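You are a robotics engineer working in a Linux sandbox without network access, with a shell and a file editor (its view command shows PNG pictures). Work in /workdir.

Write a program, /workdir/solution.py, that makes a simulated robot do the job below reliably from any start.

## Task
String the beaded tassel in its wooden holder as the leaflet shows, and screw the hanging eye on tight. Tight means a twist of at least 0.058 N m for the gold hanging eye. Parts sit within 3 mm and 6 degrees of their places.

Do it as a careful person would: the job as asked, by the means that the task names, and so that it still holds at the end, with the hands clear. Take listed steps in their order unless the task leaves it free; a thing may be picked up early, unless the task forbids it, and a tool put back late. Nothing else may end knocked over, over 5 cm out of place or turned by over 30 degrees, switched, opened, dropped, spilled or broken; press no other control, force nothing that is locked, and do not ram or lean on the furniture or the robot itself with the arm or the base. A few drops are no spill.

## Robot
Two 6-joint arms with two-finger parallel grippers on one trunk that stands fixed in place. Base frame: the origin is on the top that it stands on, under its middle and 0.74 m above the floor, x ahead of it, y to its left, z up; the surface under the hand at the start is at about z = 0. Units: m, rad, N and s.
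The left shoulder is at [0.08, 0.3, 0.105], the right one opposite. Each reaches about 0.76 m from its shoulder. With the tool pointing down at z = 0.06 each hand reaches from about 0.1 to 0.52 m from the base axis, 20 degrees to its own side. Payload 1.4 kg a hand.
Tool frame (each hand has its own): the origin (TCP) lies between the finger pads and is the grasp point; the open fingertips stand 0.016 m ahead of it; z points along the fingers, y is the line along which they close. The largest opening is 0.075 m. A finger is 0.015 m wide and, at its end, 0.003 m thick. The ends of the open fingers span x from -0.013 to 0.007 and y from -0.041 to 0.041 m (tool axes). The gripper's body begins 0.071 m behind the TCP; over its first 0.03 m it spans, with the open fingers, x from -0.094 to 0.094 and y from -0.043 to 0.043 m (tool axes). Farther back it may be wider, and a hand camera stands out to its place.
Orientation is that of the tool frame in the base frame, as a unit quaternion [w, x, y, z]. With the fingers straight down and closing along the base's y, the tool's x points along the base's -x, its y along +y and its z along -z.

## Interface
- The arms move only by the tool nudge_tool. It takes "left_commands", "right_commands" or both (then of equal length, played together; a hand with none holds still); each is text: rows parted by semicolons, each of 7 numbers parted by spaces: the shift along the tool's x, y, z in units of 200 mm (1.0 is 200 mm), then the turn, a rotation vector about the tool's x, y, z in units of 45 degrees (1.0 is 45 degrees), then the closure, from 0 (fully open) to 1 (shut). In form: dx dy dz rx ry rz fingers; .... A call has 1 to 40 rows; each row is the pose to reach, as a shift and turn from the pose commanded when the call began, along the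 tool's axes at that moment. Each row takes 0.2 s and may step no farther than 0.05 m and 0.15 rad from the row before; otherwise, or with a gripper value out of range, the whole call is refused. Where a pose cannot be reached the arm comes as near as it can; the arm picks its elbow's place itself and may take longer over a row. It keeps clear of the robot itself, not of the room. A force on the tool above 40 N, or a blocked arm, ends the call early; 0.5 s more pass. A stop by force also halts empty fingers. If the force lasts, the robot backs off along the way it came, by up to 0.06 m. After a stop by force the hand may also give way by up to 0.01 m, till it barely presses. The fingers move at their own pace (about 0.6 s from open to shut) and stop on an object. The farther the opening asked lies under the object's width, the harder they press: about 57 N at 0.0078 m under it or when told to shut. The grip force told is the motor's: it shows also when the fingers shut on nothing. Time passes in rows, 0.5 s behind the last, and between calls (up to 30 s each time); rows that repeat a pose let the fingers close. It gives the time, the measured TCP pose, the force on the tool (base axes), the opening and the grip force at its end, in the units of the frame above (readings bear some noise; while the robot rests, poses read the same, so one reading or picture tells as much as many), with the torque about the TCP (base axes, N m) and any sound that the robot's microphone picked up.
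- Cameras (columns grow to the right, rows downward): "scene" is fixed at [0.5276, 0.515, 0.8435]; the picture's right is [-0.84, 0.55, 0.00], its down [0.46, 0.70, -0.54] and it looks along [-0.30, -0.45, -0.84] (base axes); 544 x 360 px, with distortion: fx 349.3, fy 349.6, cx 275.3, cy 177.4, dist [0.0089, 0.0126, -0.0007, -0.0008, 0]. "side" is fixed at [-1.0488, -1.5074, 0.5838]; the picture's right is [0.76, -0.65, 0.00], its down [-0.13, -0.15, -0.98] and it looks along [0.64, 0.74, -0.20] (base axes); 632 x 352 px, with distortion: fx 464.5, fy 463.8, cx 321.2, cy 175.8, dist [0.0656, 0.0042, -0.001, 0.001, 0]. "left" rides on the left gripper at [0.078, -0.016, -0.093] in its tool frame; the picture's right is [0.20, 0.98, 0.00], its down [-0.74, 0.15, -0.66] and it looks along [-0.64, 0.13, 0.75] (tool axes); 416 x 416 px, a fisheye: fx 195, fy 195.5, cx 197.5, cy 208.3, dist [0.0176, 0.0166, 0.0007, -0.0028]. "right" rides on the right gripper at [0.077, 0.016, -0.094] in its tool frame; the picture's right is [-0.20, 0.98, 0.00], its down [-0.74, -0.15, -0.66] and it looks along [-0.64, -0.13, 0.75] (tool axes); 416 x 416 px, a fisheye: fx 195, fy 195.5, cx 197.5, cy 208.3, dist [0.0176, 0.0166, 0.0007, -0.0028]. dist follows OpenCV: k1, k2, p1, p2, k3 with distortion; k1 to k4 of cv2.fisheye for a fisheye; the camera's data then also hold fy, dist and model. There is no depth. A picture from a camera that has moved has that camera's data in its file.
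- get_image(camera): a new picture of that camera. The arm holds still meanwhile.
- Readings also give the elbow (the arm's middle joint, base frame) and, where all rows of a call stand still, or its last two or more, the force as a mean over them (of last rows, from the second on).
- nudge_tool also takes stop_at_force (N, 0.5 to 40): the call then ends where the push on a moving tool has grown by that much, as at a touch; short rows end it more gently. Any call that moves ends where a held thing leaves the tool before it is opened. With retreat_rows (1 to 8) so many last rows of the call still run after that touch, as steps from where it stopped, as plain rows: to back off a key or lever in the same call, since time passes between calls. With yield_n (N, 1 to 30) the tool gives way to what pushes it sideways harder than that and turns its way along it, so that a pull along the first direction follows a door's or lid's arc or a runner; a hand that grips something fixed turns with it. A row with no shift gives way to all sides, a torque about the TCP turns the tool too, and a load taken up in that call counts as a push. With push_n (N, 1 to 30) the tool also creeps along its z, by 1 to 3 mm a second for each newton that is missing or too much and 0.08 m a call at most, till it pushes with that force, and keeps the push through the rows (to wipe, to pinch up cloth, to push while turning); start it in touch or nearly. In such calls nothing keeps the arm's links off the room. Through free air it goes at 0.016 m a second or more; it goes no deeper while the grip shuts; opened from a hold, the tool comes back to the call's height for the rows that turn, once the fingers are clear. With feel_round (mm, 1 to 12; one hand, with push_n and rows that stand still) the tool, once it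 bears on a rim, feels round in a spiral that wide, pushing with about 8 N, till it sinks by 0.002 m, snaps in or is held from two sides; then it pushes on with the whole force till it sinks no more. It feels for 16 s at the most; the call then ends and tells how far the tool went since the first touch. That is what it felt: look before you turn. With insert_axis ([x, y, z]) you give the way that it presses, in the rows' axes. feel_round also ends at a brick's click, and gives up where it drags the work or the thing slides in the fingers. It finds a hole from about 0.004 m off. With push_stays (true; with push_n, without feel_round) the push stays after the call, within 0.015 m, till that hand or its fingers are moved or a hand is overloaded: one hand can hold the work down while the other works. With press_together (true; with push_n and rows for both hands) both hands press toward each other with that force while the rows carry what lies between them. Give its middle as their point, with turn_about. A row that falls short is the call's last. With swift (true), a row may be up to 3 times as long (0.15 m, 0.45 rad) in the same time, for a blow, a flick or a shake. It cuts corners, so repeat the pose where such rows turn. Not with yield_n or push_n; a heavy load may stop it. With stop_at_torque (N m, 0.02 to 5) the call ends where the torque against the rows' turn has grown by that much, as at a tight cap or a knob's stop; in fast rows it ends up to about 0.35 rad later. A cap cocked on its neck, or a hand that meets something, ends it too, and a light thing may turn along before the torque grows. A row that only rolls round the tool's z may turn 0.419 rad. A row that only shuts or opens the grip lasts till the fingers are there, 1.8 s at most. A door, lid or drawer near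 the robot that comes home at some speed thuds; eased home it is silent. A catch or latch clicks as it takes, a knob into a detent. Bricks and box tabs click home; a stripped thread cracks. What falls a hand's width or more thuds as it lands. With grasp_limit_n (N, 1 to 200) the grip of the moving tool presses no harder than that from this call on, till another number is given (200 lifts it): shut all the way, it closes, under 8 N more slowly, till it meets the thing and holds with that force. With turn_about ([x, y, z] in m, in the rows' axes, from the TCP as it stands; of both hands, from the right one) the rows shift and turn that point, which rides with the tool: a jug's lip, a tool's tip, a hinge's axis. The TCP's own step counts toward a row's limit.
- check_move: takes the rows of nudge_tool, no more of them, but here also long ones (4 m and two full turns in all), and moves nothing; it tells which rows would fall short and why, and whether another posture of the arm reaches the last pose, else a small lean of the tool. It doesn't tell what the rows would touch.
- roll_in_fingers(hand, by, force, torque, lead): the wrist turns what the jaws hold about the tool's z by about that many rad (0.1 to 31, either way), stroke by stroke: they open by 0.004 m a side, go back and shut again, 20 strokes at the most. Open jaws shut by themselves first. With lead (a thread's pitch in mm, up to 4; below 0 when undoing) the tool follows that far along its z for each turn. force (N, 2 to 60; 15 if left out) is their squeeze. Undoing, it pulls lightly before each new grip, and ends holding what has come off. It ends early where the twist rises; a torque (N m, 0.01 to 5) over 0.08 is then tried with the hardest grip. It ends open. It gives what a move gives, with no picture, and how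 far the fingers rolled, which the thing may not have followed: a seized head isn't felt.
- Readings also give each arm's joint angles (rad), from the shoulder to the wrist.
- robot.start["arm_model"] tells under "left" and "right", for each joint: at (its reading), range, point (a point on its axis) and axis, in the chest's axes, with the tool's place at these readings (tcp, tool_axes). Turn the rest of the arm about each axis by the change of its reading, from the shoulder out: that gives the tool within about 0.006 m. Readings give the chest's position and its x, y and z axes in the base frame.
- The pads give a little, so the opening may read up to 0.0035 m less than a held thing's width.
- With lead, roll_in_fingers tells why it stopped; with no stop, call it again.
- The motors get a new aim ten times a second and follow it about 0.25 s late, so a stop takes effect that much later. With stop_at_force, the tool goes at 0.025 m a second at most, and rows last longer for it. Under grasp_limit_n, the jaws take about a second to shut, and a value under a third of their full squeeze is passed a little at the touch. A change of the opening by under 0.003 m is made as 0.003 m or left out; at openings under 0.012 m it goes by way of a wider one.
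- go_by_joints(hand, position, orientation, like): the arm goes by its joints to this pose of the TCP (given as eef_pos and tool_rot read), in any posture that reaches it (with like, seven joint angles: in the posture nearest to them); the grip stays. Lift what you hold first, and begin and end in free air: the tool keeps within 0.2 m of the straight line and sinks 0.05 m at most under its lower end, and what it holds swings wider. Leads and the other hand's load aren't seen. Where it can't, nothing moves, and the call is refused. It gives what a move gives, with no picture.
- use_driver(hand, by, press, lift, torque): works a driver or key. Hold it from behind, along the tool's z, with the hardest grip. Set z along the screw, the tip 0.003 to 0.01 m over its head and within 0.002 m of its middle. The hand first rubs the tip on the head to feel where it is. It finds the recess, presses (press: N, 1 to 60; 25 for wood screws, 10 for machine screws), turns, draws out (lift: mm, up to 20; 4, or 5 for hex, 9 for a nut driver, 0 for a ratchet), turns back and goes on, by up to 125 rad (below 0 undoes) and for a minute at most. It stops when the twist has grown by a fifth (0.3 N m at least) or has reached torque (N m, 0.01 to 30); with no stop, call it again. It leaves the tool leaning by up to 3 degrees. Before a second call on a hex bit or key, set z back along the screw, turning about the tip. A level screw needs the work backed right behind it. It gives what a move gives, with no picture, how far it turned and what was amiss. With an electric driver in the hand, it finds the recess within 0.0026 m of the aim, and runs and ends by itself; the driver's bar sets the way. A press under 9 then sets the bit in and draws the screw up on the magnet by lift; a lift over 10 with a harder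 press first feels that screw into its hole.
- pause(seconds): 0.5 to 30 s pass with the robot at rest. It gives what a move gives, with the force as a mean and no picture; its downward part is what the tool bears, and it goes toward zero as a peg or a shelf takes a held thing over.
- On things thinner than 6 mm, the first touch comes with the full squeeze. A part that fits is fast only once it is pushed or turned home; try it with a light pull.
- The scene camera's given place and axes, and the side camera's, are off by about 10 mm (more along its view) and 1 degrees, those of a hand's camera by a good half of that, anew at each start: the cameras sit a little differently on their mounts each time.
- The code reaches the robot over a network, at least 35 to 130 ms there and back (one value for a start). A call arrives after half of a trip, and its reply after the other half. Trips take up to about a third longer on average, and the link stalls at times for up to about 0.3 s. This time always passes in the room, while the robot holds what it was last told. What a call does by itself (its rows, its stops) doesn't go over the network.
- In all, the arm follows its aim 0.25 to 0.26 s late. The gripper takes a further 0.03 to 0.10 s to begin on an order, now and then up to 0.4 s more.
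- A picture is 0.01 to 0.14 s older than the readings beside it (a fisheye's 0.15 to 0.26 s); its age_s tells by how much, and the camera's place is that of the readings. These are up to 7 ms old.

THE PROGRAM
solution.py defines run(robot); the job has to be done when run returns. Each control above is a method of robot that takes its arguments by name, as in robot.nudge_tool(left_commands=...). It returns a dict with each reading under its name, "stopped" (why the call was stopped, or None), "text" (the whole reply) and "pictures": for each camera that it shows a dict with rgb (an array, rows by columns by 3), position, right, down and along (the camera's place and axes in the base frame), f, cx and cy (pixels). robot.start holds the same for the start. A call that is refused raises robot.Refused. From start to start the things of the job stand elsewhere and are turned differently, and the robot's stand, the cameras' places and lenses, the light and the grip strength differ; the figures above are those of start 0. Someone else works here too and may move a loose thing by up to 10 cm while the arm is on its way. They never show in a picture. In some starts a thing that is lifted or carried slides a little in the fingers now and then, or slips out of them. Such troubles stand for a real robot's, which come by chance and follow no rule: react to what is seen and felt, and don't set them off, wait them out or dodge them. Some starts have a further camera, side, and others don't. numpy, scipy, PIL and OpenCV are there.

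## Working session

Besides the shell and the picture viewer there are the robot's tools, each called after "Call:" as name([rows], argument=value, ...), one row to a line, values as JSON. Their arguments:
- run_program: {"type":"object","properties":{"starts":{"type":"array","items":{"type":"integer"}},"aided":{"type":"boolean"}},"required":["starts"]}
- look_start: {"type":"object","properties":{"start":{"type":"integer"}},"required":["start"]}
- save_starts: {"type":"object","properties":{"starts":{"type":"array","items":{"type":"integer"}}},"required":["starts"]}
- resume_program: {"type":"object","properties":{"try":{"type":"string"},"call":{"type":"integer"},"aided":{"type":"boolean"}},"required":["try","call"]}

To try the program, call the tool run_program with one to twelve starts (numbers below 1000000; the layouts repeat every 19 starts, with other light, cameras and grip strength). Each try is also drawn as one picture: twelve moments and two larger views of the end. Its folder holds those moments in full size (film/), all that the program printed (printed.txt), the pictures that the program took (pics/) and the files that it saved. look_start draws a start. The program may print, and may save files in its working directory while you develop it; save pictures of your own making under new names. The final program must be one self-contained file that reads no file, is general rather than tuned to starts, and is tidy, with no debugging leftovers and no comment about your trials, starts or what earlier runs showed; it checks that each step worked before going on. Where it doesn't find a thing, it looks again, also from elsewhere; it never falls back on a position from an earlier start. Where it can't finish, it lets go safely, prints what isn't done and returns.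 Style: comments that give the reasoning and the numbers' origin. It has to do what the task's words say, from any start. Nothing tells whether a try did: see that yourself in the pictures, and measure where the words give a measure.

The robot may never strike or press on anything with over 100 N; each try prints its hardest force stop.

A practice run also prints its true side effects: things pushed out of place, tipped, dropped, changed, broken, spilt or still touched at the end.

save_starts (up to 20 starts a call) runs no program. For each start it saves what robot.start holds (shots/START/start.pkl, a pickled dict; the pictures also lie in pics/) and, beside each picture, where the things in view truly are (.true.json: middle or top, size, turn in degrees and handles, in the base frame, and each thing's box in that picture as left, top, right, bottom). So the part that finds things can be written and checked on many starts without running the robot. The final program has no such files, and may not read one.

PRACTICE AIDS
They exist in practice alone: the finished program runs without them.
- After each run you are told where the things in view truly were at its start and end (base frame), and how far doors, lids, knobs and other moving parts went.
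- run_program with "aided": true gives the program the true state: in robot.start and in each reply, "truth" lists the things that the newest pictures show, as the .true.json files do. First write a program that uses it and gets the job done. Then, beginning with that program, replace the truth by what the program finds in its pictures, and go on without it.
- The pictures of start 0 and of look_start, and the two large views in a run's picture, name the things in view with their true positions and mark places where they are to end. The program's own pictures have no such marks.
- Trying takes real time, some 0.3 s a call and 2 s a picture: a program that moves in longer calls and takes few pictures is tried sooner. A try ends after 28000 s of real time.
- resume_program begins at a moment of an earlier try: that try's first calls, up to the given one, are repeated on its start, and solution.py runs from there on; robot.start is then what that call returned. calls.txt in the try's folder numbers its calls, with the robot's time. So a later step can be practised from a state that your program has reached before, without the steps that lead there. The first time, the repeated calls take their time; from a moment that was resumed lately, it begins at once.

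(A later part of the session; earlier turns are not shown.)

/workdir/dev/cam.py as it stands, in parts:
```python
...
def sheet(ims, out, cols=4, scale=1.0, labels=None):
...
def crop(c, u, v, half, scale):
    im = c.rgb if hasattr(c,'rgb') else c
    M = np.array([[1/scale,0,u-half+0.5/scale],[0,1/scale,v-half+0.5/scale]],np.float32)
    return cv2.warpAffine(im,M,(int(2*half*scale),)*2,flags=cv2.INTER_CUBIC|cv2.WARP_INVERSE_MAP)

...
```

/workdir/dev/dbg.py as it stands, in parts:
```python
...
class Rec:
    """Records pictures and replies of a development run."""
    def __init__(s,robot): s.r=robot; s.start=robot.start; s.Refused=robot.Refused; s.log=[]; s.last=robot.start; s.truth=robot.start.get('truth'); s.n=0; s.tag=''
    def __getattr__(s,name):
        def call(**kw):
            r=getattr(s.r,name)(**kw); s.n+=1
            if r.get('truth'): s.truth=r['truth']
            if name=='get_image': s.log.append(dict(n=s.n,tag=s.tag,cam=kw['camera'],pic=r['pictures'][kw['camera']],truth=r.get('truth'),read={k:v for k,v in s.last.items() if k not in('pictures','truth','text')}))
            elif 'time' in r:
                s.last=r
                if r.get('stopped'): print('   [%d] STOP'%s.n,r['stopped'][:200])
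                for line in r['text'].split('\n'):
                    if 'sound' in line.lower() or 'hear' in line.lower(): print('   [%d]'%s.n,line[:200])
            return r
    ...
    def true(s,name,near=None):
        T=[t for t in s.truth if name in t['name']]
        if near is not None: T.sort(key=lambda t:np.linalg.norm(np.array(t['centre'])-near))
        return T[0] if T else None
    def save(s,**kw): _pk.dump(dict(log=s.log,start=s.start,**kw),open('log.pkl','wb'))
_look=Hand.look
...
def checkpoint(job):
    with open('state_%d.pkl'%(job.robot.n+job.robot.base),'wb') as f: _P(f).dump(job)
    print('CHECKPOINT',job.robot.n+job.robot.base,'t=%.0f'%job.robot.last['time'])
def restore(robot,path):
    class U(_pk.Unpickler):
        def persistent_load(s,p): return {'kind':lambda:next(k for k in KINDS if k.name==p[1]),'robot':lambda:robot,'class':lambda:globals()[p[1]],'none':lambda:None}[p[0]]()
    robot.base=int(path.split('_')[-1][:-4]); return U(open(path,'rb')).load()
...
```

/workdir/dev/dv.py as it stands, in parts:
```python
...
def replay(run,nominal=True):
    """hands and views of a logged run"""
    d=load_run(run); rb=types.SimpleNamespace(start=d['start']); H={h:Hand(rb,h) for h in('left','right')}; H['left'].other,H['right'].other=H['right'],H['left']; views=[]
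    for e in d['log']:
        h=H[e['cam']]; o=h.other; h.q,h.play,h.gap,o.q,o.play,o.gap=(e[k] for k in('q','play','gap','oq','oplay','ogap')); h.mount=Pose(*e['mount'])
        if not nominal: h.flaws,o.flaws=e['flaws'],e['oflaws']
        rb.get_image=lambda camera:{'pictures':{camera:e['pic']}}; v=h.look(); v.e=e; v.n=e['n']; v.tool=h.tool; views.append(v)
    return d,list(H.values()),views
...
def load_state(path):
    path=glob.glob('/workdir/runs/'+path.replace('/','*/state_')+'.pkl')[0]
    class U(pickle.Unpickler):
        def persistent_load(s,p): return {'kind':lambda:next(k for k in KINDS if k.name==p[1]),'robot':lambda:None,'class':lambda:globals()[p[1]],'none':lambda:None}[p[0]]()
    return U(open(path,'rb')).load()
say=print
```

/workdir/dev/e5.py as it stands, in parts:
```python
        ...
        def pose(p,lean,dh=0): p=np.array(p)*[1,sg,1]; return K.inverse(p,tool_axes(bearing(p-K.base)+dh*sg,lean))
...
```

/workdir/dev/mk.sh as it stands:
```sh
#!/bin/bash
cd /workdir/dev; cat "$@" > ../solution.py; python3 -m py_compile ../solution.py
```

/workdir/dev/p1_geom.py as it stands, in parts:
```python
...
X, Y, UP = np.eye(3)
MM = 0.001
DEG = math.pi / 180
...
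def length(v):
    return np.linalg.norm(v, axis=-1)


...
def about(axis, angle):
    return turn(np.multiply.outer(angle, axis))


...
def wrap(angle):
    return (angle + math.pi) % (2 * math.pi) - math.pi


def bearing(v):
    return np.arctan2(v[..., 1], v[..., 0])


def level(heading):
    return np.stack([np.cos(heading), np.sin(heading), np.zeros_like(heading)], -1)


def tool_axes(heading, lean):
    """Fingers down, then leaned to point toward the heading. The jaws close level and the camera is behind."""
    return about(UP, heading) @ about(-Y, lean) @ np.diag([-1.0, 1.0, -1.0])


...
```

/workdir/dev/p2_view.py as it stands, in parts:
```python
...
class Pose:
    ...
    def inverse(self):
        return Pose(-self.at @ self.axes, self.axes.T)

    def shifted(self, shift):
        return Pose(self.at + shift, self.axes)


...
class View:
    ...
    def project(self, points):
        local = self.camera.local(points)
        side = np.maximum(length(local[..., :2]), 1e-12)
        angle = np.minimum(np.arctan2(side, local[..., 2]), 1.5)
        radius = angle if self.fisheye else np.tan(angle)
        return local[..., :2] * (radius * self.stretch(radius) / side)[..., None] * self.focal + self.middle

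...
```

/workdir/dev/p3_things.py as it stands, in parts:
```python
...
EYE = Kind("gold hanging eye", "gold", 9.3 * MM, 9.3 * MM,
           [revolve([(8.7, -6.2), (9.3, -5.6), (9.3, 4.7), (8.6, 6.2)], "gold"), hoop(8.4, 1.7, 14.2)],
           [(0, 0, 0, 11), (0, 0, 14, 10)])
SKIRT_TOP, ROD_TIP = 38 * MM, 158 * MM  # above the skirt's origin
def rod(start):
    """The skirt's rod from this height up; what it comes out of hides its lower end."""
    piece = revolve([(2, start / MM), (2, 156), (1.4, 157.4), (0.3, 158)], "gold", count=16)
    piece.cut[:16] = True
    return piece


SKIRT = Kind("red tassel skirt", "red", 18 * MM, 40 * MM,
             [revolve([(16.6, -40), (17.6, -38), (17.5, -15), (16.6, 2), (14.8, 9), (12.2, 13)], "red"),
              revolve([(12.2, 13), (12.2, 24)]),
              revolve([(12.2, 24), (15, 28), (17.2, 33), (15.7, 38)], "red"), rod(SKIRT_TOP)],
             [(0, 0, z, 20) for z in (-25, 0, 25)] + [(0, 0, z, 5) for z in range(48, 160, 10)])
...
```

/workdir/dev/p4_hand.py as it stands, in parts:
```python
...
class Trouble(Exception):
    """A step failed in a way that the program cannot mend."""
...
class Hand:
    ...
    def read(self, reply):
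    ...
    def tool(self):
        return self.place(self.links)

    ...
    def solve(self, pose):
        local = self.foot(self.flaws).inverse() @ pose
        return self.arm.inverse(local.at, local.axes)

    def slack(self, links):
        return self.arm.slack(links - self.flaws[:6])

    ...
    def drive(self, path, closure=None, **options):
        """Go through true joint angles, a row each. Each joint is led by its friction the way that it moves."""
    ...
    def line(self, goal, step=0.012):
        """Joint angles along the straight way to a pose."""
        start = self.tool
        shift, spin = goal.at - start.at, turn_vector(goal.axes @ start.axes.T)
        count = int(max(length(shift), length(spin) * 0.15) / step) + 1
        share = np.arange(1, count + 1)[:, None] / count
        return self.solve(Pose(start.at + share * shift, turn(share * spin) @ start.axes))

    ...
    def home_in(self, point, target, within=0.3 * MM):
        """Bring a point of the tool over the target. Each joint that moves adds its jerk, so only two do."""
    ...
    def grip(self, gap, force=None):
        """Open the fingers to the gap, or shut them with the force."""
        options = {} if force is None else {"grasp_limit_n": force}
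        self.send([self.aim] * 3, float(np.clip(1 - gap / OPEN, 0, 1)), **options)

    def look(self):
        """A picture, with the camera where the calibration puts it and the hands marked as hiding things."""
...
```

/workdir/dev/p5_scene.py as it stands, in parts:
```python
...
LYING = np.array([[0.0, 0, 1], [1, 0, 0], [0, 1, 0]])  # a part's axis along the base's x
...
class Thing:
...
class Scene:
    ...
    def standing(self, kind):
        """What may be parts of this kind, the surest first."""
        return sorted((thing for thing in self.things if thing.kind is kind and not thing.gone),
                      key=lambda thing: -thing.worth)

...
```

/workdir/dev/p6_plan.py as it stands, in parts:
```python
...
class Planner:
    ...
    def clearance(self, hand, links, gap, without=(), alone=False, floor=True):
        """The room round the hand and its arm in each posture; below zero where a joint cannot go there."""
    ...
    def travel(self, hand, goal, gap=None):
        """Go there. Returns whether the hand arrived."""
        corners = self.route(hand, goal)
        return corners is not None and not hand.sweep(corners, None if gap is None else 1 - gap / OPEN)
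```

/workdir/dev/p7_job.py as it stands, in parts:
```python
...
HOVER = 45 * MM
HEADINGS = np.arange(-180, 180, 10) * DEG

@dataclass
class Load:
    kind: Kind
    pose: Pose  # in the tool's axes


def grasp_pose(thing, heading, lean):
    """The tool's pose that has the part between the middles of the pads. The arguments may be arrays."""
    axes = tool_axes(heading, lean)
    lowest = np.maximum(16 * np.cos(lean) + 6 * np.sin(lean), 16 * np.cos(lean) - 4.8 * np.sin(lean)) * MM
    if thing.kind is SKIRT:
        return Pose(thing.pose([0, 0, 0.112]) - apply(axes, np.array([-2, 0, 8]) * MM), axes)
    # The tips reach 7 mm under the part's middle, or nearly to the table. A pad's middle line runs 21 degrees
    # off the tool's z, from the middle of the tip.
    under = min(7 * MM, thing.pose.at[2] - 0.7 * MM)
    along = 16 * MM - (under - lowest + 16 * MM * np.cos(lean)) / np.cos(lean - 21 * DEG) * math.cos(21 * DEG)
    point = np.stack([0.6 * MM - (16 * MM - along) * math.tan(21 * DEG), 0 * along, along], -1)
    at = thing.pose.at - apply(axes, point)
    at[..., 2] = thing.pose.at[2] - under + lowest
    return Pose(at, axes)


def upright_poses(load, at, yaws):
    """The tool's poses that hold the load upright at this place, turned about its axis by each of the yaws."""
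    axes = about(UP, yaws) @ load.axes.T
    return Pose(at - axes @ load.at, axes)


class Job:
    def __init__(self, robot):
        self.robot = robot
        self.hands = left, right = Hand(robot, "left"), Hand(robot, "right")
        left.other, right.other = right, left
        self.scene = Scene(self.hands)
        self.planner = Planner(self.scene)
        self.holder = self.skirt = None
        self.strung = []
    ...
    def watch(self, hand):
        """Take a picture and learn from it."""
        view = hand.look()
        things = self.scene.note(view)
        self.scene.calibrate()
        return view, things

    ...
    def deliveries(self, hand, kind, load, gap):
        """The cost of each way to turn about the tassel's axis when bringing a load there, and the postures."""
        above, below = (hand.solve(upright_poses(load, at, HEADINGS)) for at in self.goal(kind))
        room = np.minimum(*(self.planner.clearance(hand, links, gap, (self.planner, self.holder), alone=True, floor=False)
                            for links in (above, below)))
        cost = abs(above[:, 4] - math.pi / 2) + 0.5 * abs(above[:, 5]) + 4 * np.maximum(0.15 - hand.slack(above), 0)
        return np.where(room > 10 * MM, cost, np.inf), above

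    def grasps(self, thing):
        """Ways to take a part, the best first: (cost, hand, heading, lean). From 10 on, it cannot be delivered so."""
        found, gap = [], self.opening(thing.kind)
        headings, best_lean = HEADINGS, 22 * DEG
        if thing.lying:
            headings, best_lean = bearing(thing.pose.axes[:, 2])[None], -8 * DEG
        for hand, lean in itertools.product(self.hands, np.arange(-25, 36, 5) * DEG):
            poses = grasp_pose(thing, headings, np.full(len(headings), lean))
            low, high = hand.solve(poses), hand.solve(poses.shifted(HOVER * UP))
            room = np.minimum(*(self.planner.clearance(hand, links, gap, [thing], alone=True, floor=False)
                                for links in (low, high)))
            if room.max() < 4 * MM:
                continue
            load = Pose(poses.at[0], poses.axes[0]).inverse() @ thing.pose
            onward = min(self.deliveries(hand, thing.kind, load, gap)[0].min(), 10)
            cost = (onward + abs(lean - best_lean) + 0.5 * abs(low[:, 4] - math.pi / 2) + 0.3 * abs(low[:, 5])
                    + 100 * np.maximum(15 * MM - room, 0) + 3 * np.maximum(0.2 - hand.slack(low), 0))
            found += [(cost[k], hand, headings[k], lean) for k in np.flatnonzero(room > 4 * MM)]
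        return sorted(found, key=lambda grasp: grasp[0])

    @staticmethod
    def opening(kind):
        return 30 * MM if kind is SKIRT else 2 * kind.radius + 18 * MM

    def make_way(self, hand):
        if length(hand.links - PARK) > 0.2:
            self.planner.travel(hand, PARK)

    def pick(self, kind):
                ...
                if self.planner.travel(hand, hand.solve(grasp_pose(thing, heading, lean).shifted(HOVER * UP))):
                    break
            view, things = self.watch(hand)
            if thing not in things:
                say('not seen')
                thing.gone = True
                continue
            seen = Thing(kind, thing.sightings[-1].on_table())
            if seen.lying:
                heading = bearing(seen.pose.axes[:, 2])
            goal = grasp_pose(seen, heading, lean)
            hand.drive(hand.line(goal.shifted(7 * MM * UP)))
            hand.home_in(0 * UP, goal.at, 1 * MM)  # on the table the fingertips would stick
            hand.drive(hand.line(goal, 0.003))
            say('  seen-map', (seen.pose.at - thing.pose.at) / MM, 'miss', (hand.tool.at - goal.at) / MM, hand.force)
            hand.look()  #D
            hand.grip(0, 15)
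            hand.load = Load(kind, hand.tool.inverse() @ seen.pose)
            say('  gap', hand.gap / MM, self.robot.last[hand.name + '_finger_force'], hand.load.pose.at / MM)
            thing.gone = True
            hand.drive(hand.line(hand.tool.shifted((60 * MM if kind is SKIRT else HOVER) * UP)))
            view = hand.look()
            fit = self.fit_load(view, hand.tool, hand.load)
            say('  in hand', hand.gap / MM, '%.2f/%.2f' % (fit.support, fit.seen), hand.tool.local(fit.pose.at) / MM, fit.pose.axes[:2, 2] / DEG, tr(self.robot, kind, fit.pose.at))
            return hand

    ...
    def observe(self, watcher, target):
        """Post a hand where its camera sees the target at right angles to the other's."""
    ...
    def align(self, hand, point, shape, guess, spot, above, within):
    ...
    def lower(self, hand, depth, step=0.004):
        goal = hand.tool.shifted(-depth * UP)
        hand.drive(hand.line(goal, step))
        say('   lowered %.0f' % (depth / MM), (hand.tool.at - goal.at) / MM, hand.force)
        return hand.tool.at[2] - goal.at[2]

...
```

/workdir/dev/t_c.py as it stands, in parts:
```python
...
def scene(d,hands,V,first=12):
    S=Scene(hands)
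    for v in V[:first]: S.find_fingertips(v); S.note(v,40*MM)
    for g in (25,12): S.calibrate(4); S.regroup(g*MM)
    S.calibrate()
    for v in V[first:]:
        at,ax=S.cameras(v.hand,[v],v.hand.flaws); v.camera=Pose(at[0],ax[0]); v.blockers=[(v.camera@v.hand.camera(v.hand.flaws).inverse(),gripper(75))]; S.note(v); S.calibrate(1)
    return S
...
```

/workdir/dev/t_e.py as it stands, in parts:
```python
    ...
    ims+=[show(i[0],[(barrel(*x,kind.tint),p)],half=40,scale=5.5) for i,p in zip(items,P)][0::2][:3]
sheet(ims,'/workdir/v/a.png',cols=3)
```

View /workdir/runs/015_start0/film.png

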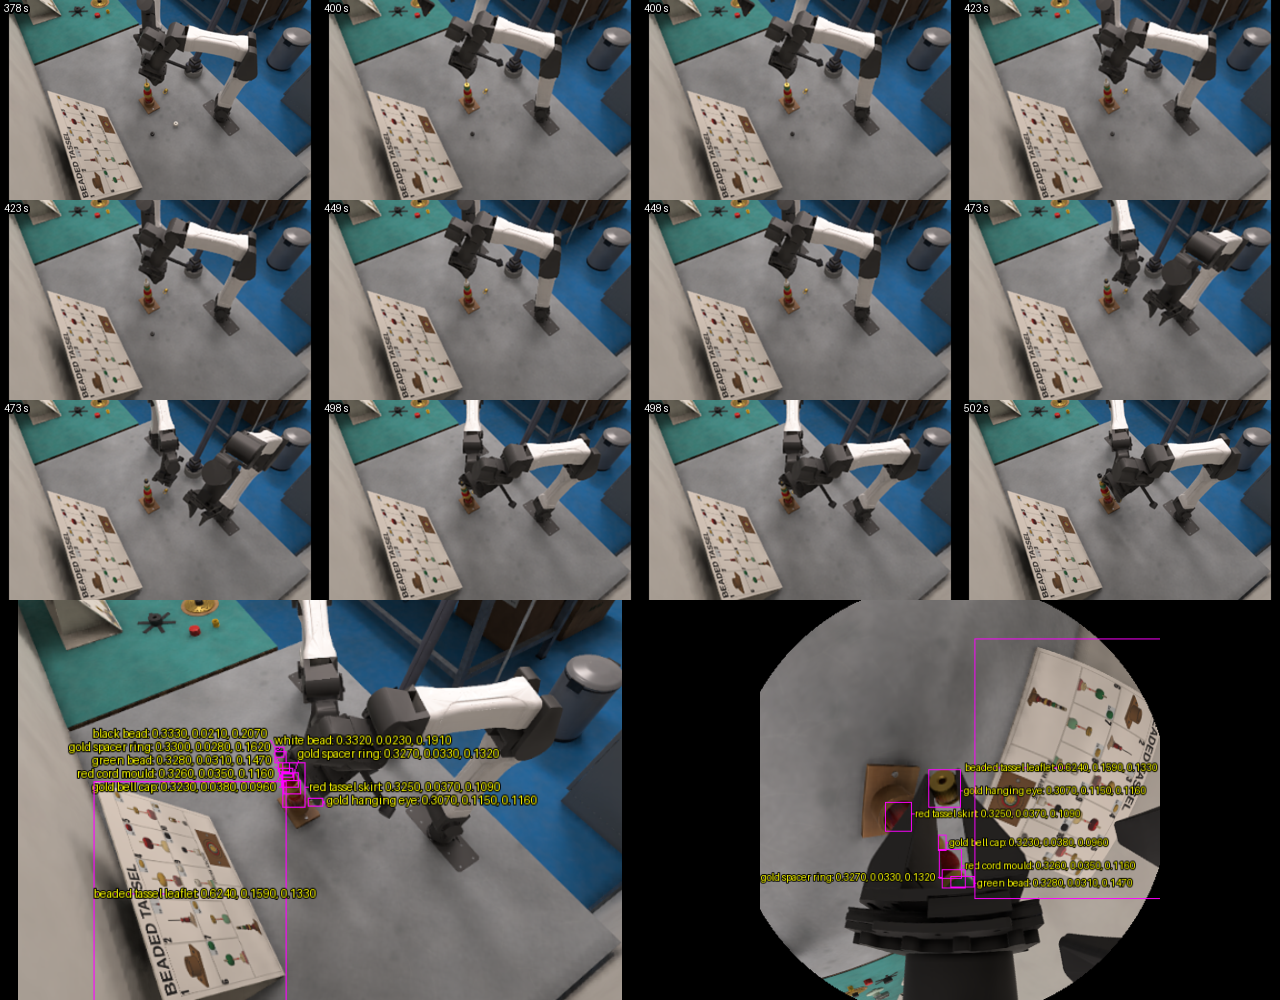

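```bash
cd /workdir/dev; python3 - <<'E'
s=open('p7_job.py').read()
a=s.index("@dataclass\nclass Load"); b=s.index("class Job:")
s=s[:a]+'''@dataclass
class Load:
    kind: Kind
    pose: Pose  # in the tool's axes
    lying: bool  # how it was on the table


def grasp_pose(kind, at, heading, lean):
    """The tool's pose that has a part between the middles of the pads. Place and heading may be arrays."""
    axes = tool_axes(heading, lean)
    if kind is SKIRT:
        return Pose(at + 0.112 * UP - axes @ np.array([-2, 0, 8]) * MM, axes)
    # The tips reach 7 mm under the part's middle, or nearly to the table. A pad's middle line runs 21 degrees
    # off the tool's z, from the middle of the tip.
    under = min(7 * MM, at[..., 2].min() - 0.7 * MM)
    corner = max(5.4 * math.sin(lean), -5.4 * math.sin(lean)) * MM
    back = (under - corner) / math.cos(lean - 21 * DEG) * np.array([math.sin(21 * DEG), 0, math.cos(21 * DEG)])
    return Pose(at - axes @ (np.array([0.6, 0, 16]) * MM - back), axes)


def tool_poses(load, at, axes):
    """The tool's poses that bring the load to these places and axes."""
    axes = axes @ load.axes.T
    return Pose(at - axes @ load.at, axes)


def table_axes(heading, lying):
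    return about(UP, heading) @ (LYING if lying else np.eye(3))


def best_lean(lying):
    """A part that lies has to be turned up by 90 degrees, and the wrist turns best short of level."""
    return (-10 if lying else 20) * DEG


'''+s[b:]
s=s.replace("upright_poses(load, at, HEADINGS)","tool_poses(load, at, about(UP, HEADINGS))")
s=s.replace('''        return np.where(room > 10 * MM, cost, np.inf), above
''','''        if kind is EYE:  # it has to be turned clockwise from there, the farther the better
            strokes = np.cumprod([np.roll(room > 10 * MM, k) for k in range(11)], axis=0).sum(0)
            return np.where(strokes > 7, cost / 10 + (11 - strokes) / 4, np.inf), above
        return np.where(room > 10 * MM, cost, np.inf), above
''')
a=s.index("    def grasps(self"); b=s.index("    @staticmethod")
s=s[:a]+'''    def reach(self, hand, poses, gap, without=()):
        """The cost of going straight down to each of these poses at the table."""
        low, high = hand.solve(poses), hand.solve(poses.shifted(HOVER * UP))
        room = np.minimum(*(self.planner.clearance(hand, links, gap, without, alone=True, floor=False)
                            for links in (low, high)))
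        cost = (0.5 * abs(low[:, 4] - math.pi / 2) + 0.3 * abs(low[:, 5]) + 100 * np.maximum(15 * MM - room, 0)
                + 3 * np.maximum(0.2 - hand.slack(low), 0))
        return np.where(room > 4 * MM, cost, np.inf)

    def onward(self, hand, kind, at, lean, lying):
        """The cost of delivering a part that was taken with this lean; 10 if that cannot be done."""
        load = grasp_pose(kind, at, 0.0, lean).inverse() @ Pose(at, table_axes(0.0, lying))
        return min(self.deliveries(hand, kind, load, self.opening(kind))[0].min(), 10)

    def grasps(self, thing):
        """Ways to take a part, the best first: (cost, hand, heading, lean). From 10 on, it cannot be delivered so."""
        found, kind, at = [], thing.kind, thing.pose.at
        headings = bearing(thing.pose.axes[:, 2]) + np.array([0, math.pi]) if thing.lying else HEADINGS
        for hand, lean in itertools.product(self.hands, np.arange(-25, 36, 5) * DEG):
            cost = self.reach(hand, grasp_pose(kind, at, headings, lean), self.opening(kind), [thing])
            if np.isfinite(cost).any():
                onward = np.full(len(cost), self.onward(hand, kind, at, lean, thing.lying))
                if kind is EYE:
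                    onward[1:] = 10  # its ring has to point away from the camera
                cost += onward + abs(lean - best_lean(thing.lying))
                found += [(cost[k], hand, headings[k], lean) for k in np.flatnonzero(np.isfinite(cost))]
        return sorted(found, key=lambda grasp: grasp[0])

    def relay(self, hand):
        """Put the load down where, and turned so that, a hand can take it anew and deliver it."""
        kind, lying, gap = hand.load.kind, hand.load.lying, self.opening(hand.load.kind)
        x, y, heading = (grid.ravel() for grid in np.meshgrid(np.arange(0.2, 0.41, 0.04), np.arange(-0.3, 0.35, 0.04), HEADINGS[::2]))
        at = np.column_stack([x, y, np.full(len(x), kind.radius if lying else kind.height)])
        puts = tool_poses(hand.load.pose, at, table_axes(heading, lying))
        cost = self.reach(hand, puts, gap) + length(at - hand.tool.at)
        fine = np.isfinite(cost)
        takes = [self.reach(taker, grasp_pose(kind, at[fine], heading[fine], lean), gap)
                 + self.onward(taker, kind, at[0], lean, lying)
                 for taker in self.hands for lean in best_lean(lying) + np.array([0, 10]) * DEG]
        cost[fine] += np.min(takes, axis=0)
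        for k in np.argsort(cost)[:5]:
            put = Pose(puts.at[k], puts.axes[k])
            say('  relay', at[k], heading[k] / DEG, cost[k])
            if cost[k] < 10 and self.planner.travel(hand, hand.solve(put.shifted(HOVER * UP))):
                hand.drive(hand.line(put.shifted(8 * MM * UP)))
                hand.drive(hand.line(put.shifted(-1 * MM * UP), 0.003))
                hand.grip(gap)
                hand.load = None
                hand.drive(hand.line(put.shifted(HOVER * UP)))
                self.scene.things.append(Thing(kind, Pose(at[k], table_axes(heading[k], lying))))
                self.watch(hand)
                return
        raise Trouble(f"no place to put the {kind.name} down")

'''+s[b:]
s=s.replace("grasp_pose(thing, heading, lean)","grasp_pose(kind, thing.pose.at, heading, lean)")
s=s.replace('''            if seen.lying:
                heading = bearing(seen.pose.axes[:, 2])
            goal = grasp_pose(seen, heading, lean)
''','''            if seen.lying:
                heading += wrap(2 * (bearing(seen.pose.axes[:, 2]) - heading)) / 2
            if kind is not EYE:
                seen.pose.axes = table_axes(heading, seen.lying)
            goal = grasp_pose(kind, seen.pose.at, heading, lean)
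''')
s=s.replace("hand.tool.inverse() @ seen.pose)","hand.tool.inverse() @ seen.pose, seen.lying)")
open('p7_job.py','w').write(s)
s=open('dbg.py').read()
s=s.replace("                s.last=r\n","                s.last=r; s.moves.append(dict(n=s.n,name=name,**{k:v for k,v in r.items() if k not in('pictures','truth','text')}))\n").replace("s.log=[];","s.log=[]; s.moves=[];").replace("dict(log=s.log,","dict(log=s.log,moves=s.moves,")
open('dbg.py','w').write(s)
E
cat > e9.py <<'E'
def run(robot):
    robot=Rec(robot); job=restore(robot,'/workdir/runs/014_start0/state_383.pkl')
    try:
        self=job
        hand=job.pick(EYE)
        cost, above = self.deliveries(hand, EYE, hand.load.pose, hand.gap)
        if not np.isfinite(cost.min()):
            job.relay(hand); hand=job.pick(EYE)
            cost, above = self.deliveries(hand, EYE, hand.load.pose, hand.gap)
        checkpoint(job)
        print(cost)
        assert np.isfinite(cost.min()) and self.planner.travel(hand, above[cost.argmin()])
        self.observe(hand.other, self.skirt([0, 0, ROD_TIP]))
        args = hand, -6.2*MM * UP, [rod(self.top + 0.5 * MM)], self.skirt, ROD_TIP * UP
        way = self.align(*args, 5 * MM, 0.7 * MM); print(way/MM)
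        checkpoint(job)
    finally: robot.save()
E
./mk.sh p[1-7]_*.py dbg.py e9.py; python3 - <<'E'
from dv import *
import time
job=load_state('014/383'); t=time.time()
for g in job.grasps(job.scene.standing(EYE)[0])[:6]: print(g[0],g[1].name,g[2]/DEG,g[3]/DEG)
print(time.time()-t)
for h in job.hands: print([round(job.onward(h,EYE,np.array([.2,0,.0093]),l*DEG,True),2) for l in range(-25,36,5)])
E
```

```text
10.542199379511727 left 209.08021384094988 -5.0
10.612647663728158 left 209.08021384094988 0.0
10.75810356360587 left 209.08021384094988 5.0
10.904297809713679 left 209.08021384094988 10.0
10.95041702748163 right 29.080213840949884 25.0
11.051046878709569 left 209.08021384094988 14.999999999999998
0.045701026916503906
[np.float64(0.13), np.float64(0.13), np.float64(0.14), np.float64(0.14), np.float64(0.16), np.float64(0.15), np.float64(0.17), np.float64(0.86), 10, 10, 10, 10, 10]
[np.float64(0.1), np.float64(0.1), np.float64(0.1), np.float64(0.1), np.float64(0.1), np.float64(0.12), np.float64(0.13), np.float64(0.61), 10, 10, 10, 10, 10]
```

Call:
resume_program(try="014_start0", call=383, aided=true)

```text
start 0: the program ran to its end; ended at 537 s after 47 calls; force stops 0; side effects: tassel eye is still touched; picture: runs/016_start0/film.png
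truly, at the start (base frame, m): red tassel skirt middle [0.459, 0.392, 0.099], turned 91.0 degrees; gold bell cap middle [0.211, -0.203, 0.008], turned -31.0 degrees; red cord mould middle [0.362, -0.237, 0.012], turned 18.0 degrees; gold spacer ring middle [0.289, -0.17, 0.005], turned 154.0 degrees; green bead middle [0.315, -0.117, 0.011], turned 65.0 degrees; gold spacer ring middle [0.381, 0.145, 0.005], turned -40.0 degrees; white bead middle [0.269, 0.218, 0.009], turned -179.0 degrees; black bead middle [0.388, 0.2, 0.008], turned 169.0 degrees; gold hanging eye middle [0.21, 0.034, 0.009], turned 117.0 degrees; beaded tassel leaflet middle [0.624, 0.159, 0.133], turned -92.0 degrees
truly, at the end (base frame, m): red tassel skirt middle [0.318, 0.049, 0.107], turned 35.0 degrees; gold bell cap middle [0.317, 0.049, 0.094], turned 0.0 degrees; red cord mould middle [0.318, 0.049, 0.114], turned 64.0 degrees; gold spacer ring middle [0.318, 0.049, 0.13], turned -165.0 degrees; green bead middle [0.318, 0.049, 0.145], turned 84.0 degrees; gold spacer ring middle [0.317, 0.049, 0.16], turned -60.0 degrees; white bead middle [0.318, 0.049, 0.174], turned 162.0 degrees; black bead middle [0.318, 0.049, 0.19], turned 150.0 degrees; gold hanging eye middle [0.317, 0.049, 0.228], turned -179.0 degrees; beaded tassel leaflet middle [0.624, 0.159, 0.133], turned -92.0 degrees
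gold hanging eye left cost 10.54 heading 209 lean -5
  seen-map [-0.78 -0.13  0.  ] miss [-0.31 -0.3  -0.08] [-0.2 -0.2  0.8]
  gap 18.2 17.0 [-1.61 -0.52  8.96]
  in hand 18.2 0.84/0.67 [-1.38  0.23 10.65] [51.07 25.96] TRUE [0.21, 0.034, 0.052] tilt 90 yaw 117.0
  relay [0.2  0.02 0.01] 80.0 0.4044180622182544
gold hanging eye right cost 0.16 heading 80 lean -10
  seen-map [ 0.25 -1.11  0.  ] miss [0.98 2.11 2.65] [0.5 1.2 5. ]
  gap 18.7 14.8 [-0.17  0.74 12.26]
  in hand 18.7 1.00/0.42 [1.55 0.26 9.1 ] [11.68 56.09] TRUE [0.203, 0.024, 0.049] tilt 91 yaw 169.0
CHECKPOINT 418 t=519
[0.1  0.13 0.16 0.21  inf  inf  inf  inf  inf  inf  inf  inf  inf  inf  inf  inf  inf  inf  inf  inf  inf  inf  inf  inf  inf  inf  inf  inf  inf  inf  inf  inf  inf 0.77 0.55 0.33]
  watcher -20 45 0.09 across 0.98
    [40] r load 0.97/0.48 [2.26 0.34 7.89] fixed 0.89/1.00 [318.42  58.42 208.32] d [-0.1   9.51 -5.2 ]
    fingers 0.69/1.00 [-0.66  2.04 -1.2 ]
    [41] l load 0.73/0.51 [1.99 1.22 8.05] fixed 1.00/1.00 [316.5   53.75 204.09] d [-0.49  2.55 -8.42]
   way [-1.22  2.63 -7.73] offset [-1.9   2.36 -1.3 ] held [8.21 0.3  9.03] TRUE [0.319, 0.046, 0.229] tilt 2 yaw -179.0
   moved [0.02 0.15 7.43]
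    [46] r load 0.90/0.58 [2.56 0.5  7.29] fixed 0.89/1.00 [319.25  60.57 209.86] d [ 2.08  9.55 -3.19]
    fingers 0.73/1.00 [-1.62  1.6  -1.47]
    [47] l load 0.57/0.53 [2.24 1.32 8.72] fixed 0.95/1.00 [315.56  54.17 202.57] d [ 0.81  0.02 -9.02]
   way [ 0.31 -0.04 -7.28] offset [-4.81  2.83 -1.96] held [8.03 0.31 9.12] TRUE [0.317, 0.049, 0.228] tilt 2 yaw -179.0
[ 0.31 -0.04 -7.43]
CHECKPOINT 430 t=537
```

```bash
cd /workdir/dev; python3 - <<'E'
from dv import *
d,H,V=replay('016',nominal=False)
p=np.array([.32,.053,.21])
ims=[v.e['pic']['rgb'] for v in V[-2:]]+[crop(v.e['pic']['rgb'],*v.project(p),35,6) for v in V[-2:]]
sheet(ims,'/workdir/v/a.png',cols=4)
E
cat > e9.py <<'E'
def state(robot,hand,tag):
    hand.other.look(); e,s,b=robot.true('eye'),robot.true('skirt'),robot.true('black')
    print(tag,'eye',e['centre'],e['yaw'],e['tilt'],'skirt',s['centre'],s['yaw'],s['tilt'],'black',b['centre'][2],b['yaw'],'F',hand.force,'T',hand.torque,'gap %.1f'%(hand.gap/MM))
def arc(hand,centre,angle,start=None,step=6*DEG,drop=0):
    start=start or hand.tool; n=int(abs(angle)/step)+1; s=np.arange(1,n+1)/n; R=about(UP,s*angle)
    return hand.solve(Pose(centre+R@(start.at-centre)-s[:,None]*drop*UP,R@start.axes))
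def run(robot):
    robot=Rec(robot); job=restore(robot,'/workdir/runs/016_start0/state_430.pkl')
    try:
        hand=[h for h in job.hands if h.load][0]
        state(robot,hand,'start')
        for k in range(4):
            job.lower(hand,(7 if k==0 else 3)*MM,0.002); state(robot,hand,'low')
        hand.look()
        checkpoint(job)
        c=hand.tool(hand.load.pose.at)
        for k in range(3):
            print(hand.drive(arc(hand,c,-20*DEG,drop=1*MM))); state(robot,hand,'turn')
        hand.look()
    finally: robot.save()
E
./mk.sh p[1-7]_*.py dbg.py e9.py
```

```text
(no output)
```

View /workdir/v/a.png

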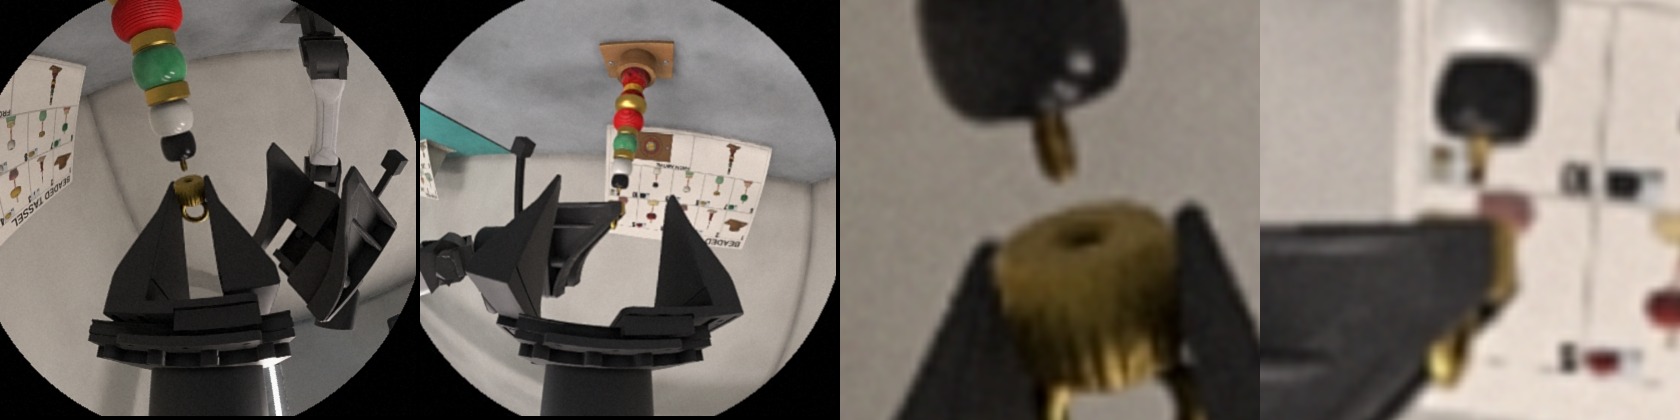

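Call:
resume_program(try="016_start0", call=430, aided=true)

```text
start 0: the program ran to its end; ended at 548 s after 17 calls; force stops 0; side effects: tassel eye is still touched; picture: runs/017_start0/film.png
truly, at the start (base frame, m): red tassel skirt middle [0.459, 0.392, 0.099], turned 91.0 degrees; gold bell cap middle [0.211, -0.203, 0.008], turned -31.0 degrees; red cord mould middle [0.362, -0.237, 0.012], turned 18.0 degrees; gold spacer ring middle [0.289, -0.17, 0.005], turned 154.0 degrees; green bead middle [0.315, -0.117, 0.011], turned 65.0 degrees; gold spacer ring middle [0.381, 0.145, 0.005], turned -40.0 degrees; white bead middle [0.269, 0.218, 0.009], turned -179.0 degrees; black bead middle [0.388, 0.2, 0.008], turned 169.0 degrees; gold hanging eye middle [0.21, 0.034, 0.009], turned 117.0 degrees; beaded tassel leaflet middle [0.624, 0.159, 0.133], turned -92.0 degrees
truly, at the end (base frame, m): red tassel skirt middle [0.319, 0.048, 0.108], turned 24.0 degrees; gold bell cap middle [0.319, 0.048, 0.094], turned -10.0 degrees; red cord mould middle [0.319, 0.047, 0.114], turned 54.0 degrees; gold spacer ring middle [0.32, 0.047, 0.131], turned -175.0 degrees; green bead middle [0.32, 0.046, 0.146], turned 74.0 degrees; gold spacer ring middle [0.32, 0.046, 0.161], turned -70.0 degrees; white bead middle [0.32, 0.045, 0.174], turned 152.0 degrees; black bead middle [0.322, 0.045, 0.191], turned 140.0 degrees; gold hanging eye middle [0.322, 0.044, 0.218], turned 119.0 degrees; beaded tassel leaflet middle [0.624, 0.159, 0.133], turned -92.0 degrees
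start eye [0.317, 0.049, 0.228] -179.0 2 skirt [0.318, 0.049, 0.107] 35.0 0 black 0.19 150.0 F [-0.2  0.8  0.3] T [-0.02 -0.01 -0.09] gap 18.7
   lowered 7 [ 0.55  0.28 -0.14] [-0.3  0.5  1.6]
low eye [0.318, 0.05, 0.221] -179.0 2 skirt [0.318, 0.049, 0.107] 35.0 0 black 0.19 150.0 F [-0.3  0.5  1.6] T [-0.04  0.02 -0.03] gap 18.7
   lowered 3 [0.94 0.67 1.71] [-0.1  0.2 -0.1]
low eye [0.319, 0.05, 0.22] -179.0 1 skirt [0.318, 0.049, 0.107] 35.0 0 black 0.19 150.0 F [-0.1  0.2 -0.1] T [-0.02  0.04  0.  ] gap 18.7
   lowered 3 [0.41 0.27 1.2 ] [-1.2 -0.2  1.5]
low eye [0.319, 0.05, 0.218] -179.0 1 skirt [0.318, 0.05, 0.107] 34.0 1 black 0.19 150.0 F [-1.2 -0.2  1.5] T [-0.12  0.02 -0.02] gap 18.7
   lowered 3 [-0.16  0.34  2.82] [-1.  -0.3  2.6]
low eye [0.319, 0.051, 0.218] -179.0 1 skirt [0.317, 0.05, 0.107] 34.0 1 black 0.19 151.0 F [-1.  -0.3  2.6] T [-0.1   0.07  0.02] gap 18.7
CHECKPOINT 440 t=543
None
turn eye [0.317, 0.05, 0.218] 162.0 0 skirt [0.317, 0.05, 0.107] 30.0 0 black 0.19 146.0 F [2.1 0.9 1.4] T [ 0.08 -0.01  0.03] gap 18.7
None
turn eye [0.315, 0.051, 0.218] 141.0 0 skirt [0.316, 0.05, 0.107] 28.0 0 black 0.19 144.0 F [ 0.  -1.3 -0.8] T [ 0.   -0.06  0.07] gap 18.7
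None
turn eye [0.322, 0.044, 0.218] 119.0 2 skirt [0.319, 0.048, 0.108] 24.0 2 black 0.191 141.0 F [ 2.7 -6.1 -0.7] T [0.37 0.19 0.42] gap 18.7
```

```bash
cd /workdir/dev; cat > e9.py <<'E'
def state(robot,hand,tag,c=None):
    hand.other.look(); e,s,b=robot.true('eye'),robot.true('skirt'),robot.true('black')
    print(tag,'eye',e['centre'],e['yaw'],e['tilt'],'skirt',s['centre'],s['yaw'],s['tilt'],'rel',round(wrap((e['yaw']-s['yaw'])*DEG)/DEG),'F',hand.force,'T',hand.torque[2],'gap %.1f'%(hand.gap/MM),'' if c is None else (hand.tool(hand.load.pose.at)-c)/MM)
def run(robot):
    robot=Rec(robot); job=restore(robot,'/workdir/runs/017_start0/state_440.pkl')
    try:
        hand=[h for h in job.hands if h.load][0]
        c=hand.tool(hand.load.pose.at); t0=hand.tool
        def arc(a,b,dz=0):
            s=np.linspace(a,b,int(abs(b-a)/7)+2)[1:]*DEG; R=about(UP,s); return hand.solve(Pose(c+R@(t0.at-c)+dz*UP,R@t0.axes))
        for a in range(0,-100,-25):
            hand.drive(arc(a,a-25,-1*MM)); state(robot,hand,'turn',c)
        hand.drive(hand.line(hand.tool.shifted(4*MM*UP))); state(robot,hand,'lift',c)
        hand.drive(hand.line(hand.tool.shifted(-4*MM*UP))); state(robot,hand,'down',c)
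        for k in range(5):
            hand.grip(34*MM); state(robot,hand,'open',c)
            if k==0: hand.look()
            hand.drive(arc(-100,0)); hand.home_in(hand.load.pose.at,c); state(robot,hand,'back',c)
            if k==0: hand.look()
            hand.grip(0,15); state(robot,hand,'shut',c)
            hand.drive(arc(0,-100)); state(robot,hand,'turn',c)
        checkpoint(job)
    finally: robot.save()
E
./mk.sh p[1-7]_*.py dbg.py e9.py
```

```text
(no output)
```

Call:
resume_program(try="017_start0", call=440, aided=true)

```text
start 0: the program crashed; ended at 549 s after 8 calls; force stops 0; side effects: tassel eye is still touched; picture: runs/018_start0/film.png
truly, at the start (base frame, m): red tassel skirt middle [0.459, 0.392, 0.099], turned 91.0 degrees; gold bell cap middle [0.211, -0.203, 0.008], turned -31.0 degrees; red cord mould middle [0.362, -0.237, 0.012], turned 18.0 degrees; gold spacer ring middle [0.289, -0.17, 0.005], turned 154.0 degrees; green bead middle [0.315, -0.117, 0.011], turned 65.0 degrees; gold spacer ring middle [0.381, 0.145, 0.005], turned -40.0 degrees; white bead middle [0.269, 0.218, 0.009], turned -179.0 degrees; black bead middle [0.388, 0.2, 0.008], turned 169.0 degrees; gold hanging eye middle [0.21, 0.034, 0.009], turned 117.0 degrees; beaded tassel leaflet middle [0.624, 0.159, 0.133], turned -92.0 degrees
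truly, at the end (base frame, m): red tassel skirt middle [0.32, 0.047, 0.108], turned 24.0 degrees; gold bell cap middle [0.319, 0.047, 0.095], turned -10.0 degrees; red cord mould middle [0.32, 0.046, 0.114], turned 53.0 degrees; gold spacer ring middle [0.32, 0.046, 0.131], turned -175.0 degrees; green bead middle [0.321, 0.045, 0.146], turned 74.0 degrees; gold spacer ring middle [0.321, 0.045, 0.161], turned -70.0 degrees; white bead middle [0.321, 0.044, 0.174], turned 152.0 degrees; black bead middle [0.322, 0.044, 0.191], turned 140.0 degrees; gold hanging eye middle [0.323, 0.043, 0.218], turned 115.0 degrees; beaded tassel leaflet middle [0.624, 0.159, 0.133], turned -92.0 degrees
turn eye [0.317, 0.051, 0.218] 157.0 0 skirt [0.316, 0.05, 0.107] 30.0 0 rel 127 F [1.9 2.1 1. ] T 0.01 gap 18.7 [-1.16  0.1  -0.98]
turn eye [0.315, 0.05, 0.218] 131.0 0 skirt [0.316, 0.05, 0.107] 28.0 0 rel 103 F [-1.3 -2.4  0.3] T 0.02 gap 18.7 [ 0.15 -2.06 -0.11]
turn eye [0.323, 0.044, 0.218] 115.0 2 skirt [0.32, 0.047, 0.108] 24.0 2 rel 91 F [ 3.6 -7.6 -2.7] T 0.75 gap 18.7 [ 8.13 -8.22  0.36]
Traceback (most recent call last):
  File "solution.py", line 1346, in run
    hand.drive(arc(a,a-25,-1*MM)); state(robot,hand,'turn',c)
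    ~~~~~~~~~~^^^^^^^^^^^^^^^^^^^
  File "solution.py", line 581, in drive
    stopped = self.send(poses + poses[-1:], closure, **options)
  File "solution.py", line 561, in send
    self.rest()
    ~~~~~~~~~^^
  File "solution.py", line 569, in rest
    self.read(self.robot.go_by_joints(hand=self.name, position=list(self.aim.at), orientation=[w, *xyz],
              ~~~~~~~~~~~~~~~~~~~~~~~^^^^^^^^^^^^^^^^^^^^^^^^^^^^^^^^^^^^^^^^^^^^^^^^^^^^^^^^^^^^^^^^^^^
  File "solution.py", line 1291, in call
    r=getattr(s.r,name)(**kw); s.n+=1
Refused: it found no way there; nothing moved
```

```bash
cd /workdir/dev; ls ../runs/018_start0/film; python3 - <<'E'
from dv import *
d,H,V=replay('018',nominal=False)
sheet([sorted(glob.glob('/workdir/runs/018_start0/film/*'))[-1],V[-1].e['pic']['rgb']],'/workdir/v/a.png',cols=2,scale=1.3)
job=load_state('017/440'); L,R=job.hands
for m in d['moves']:
    L.read(m); R.read(m); print(m['n'],job.planner.clearance(R,R.links[None],R.gap,(job.planner,))*1e3,job.planner.clearance(L,L.links[None],L.gap,(job.planner,))*1e3,R.q/DEG,L.force,m['stopped'])
E
```

```text
00_537s.png
01_537s.png
02_537s.png
03_537s.png
04_537s.png
05_537s.png
06_549s.png
07_549s.png
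08_549s.png
09_549s.png
10_549s.png
11_549s.png
1 [0.33] [-2.06] [ 48.59 -13.44 131.96 -20.71  74.3   -7.66] [0.4 0.6 0.6] None
3 [-29.34] [-26.42] [ 63.81 -12.75 131.   -19.59 114.89  -0.11] [-0.1  0.5  1.2] None
5 [-23.19] [-20.53] [ 68.98  -7.89 126.35 -17.1  134.51   5.91] [-4.   5.9  2.2] None
7 [-22.62] [-20.26] [ 69.13  -7.75 126.08 -16.75 135.2    6.21] [-2.1  6.2  3.2] None
```

View /workdir/v/a.png

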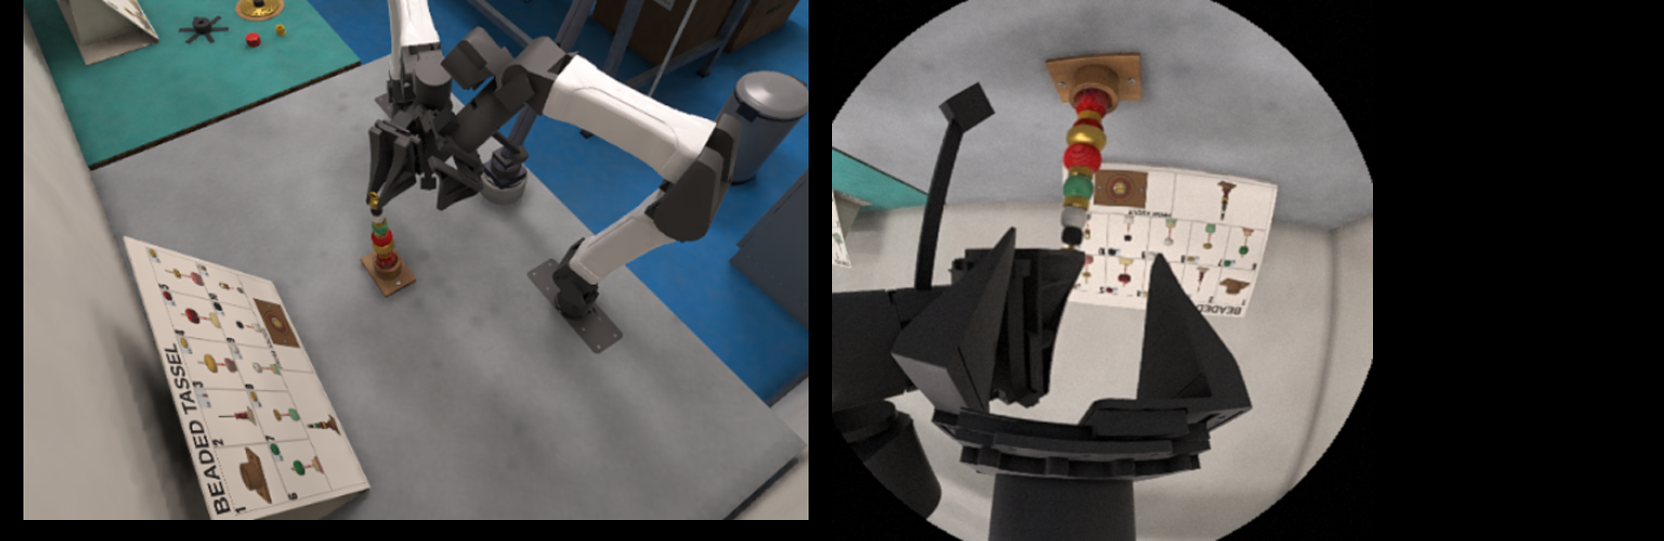

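```bash
cd /workdir/dev; python3 - <<'E'
s=open('e9.py').read()
s=s.replace("hand.other.look(); e,s,b","robot.get_image(camera='scene'); e,s,b").replace("        c=hand.tool(hand.load.pose.at); t0=hand.tool\n","        c=hand.tool(hand.load.pose.at); t0=hand.tool; job.make_way(hand.other)\n")
open('e9.py','w').write(s)
s=open('dbg.py').read()
s=s.replace("            if name=='get_image': s.log","            if name=='get_image' and kw['camera']=='scene': pass\n            elif name=='get_image': s.log").replace("            if r.get('truth'): s.truth=r['truth']\n","            if r.get('truth'): s.truth=r['truth']+[t for t in s.truth or [] if t['name'] not in [u['name'] for u in r['truth']]]\n")
open('dbg.py','w').write(s)
E
./mk.sh p[1-7]_*.py dbg.py e9.py
```

```text
(no output)
```

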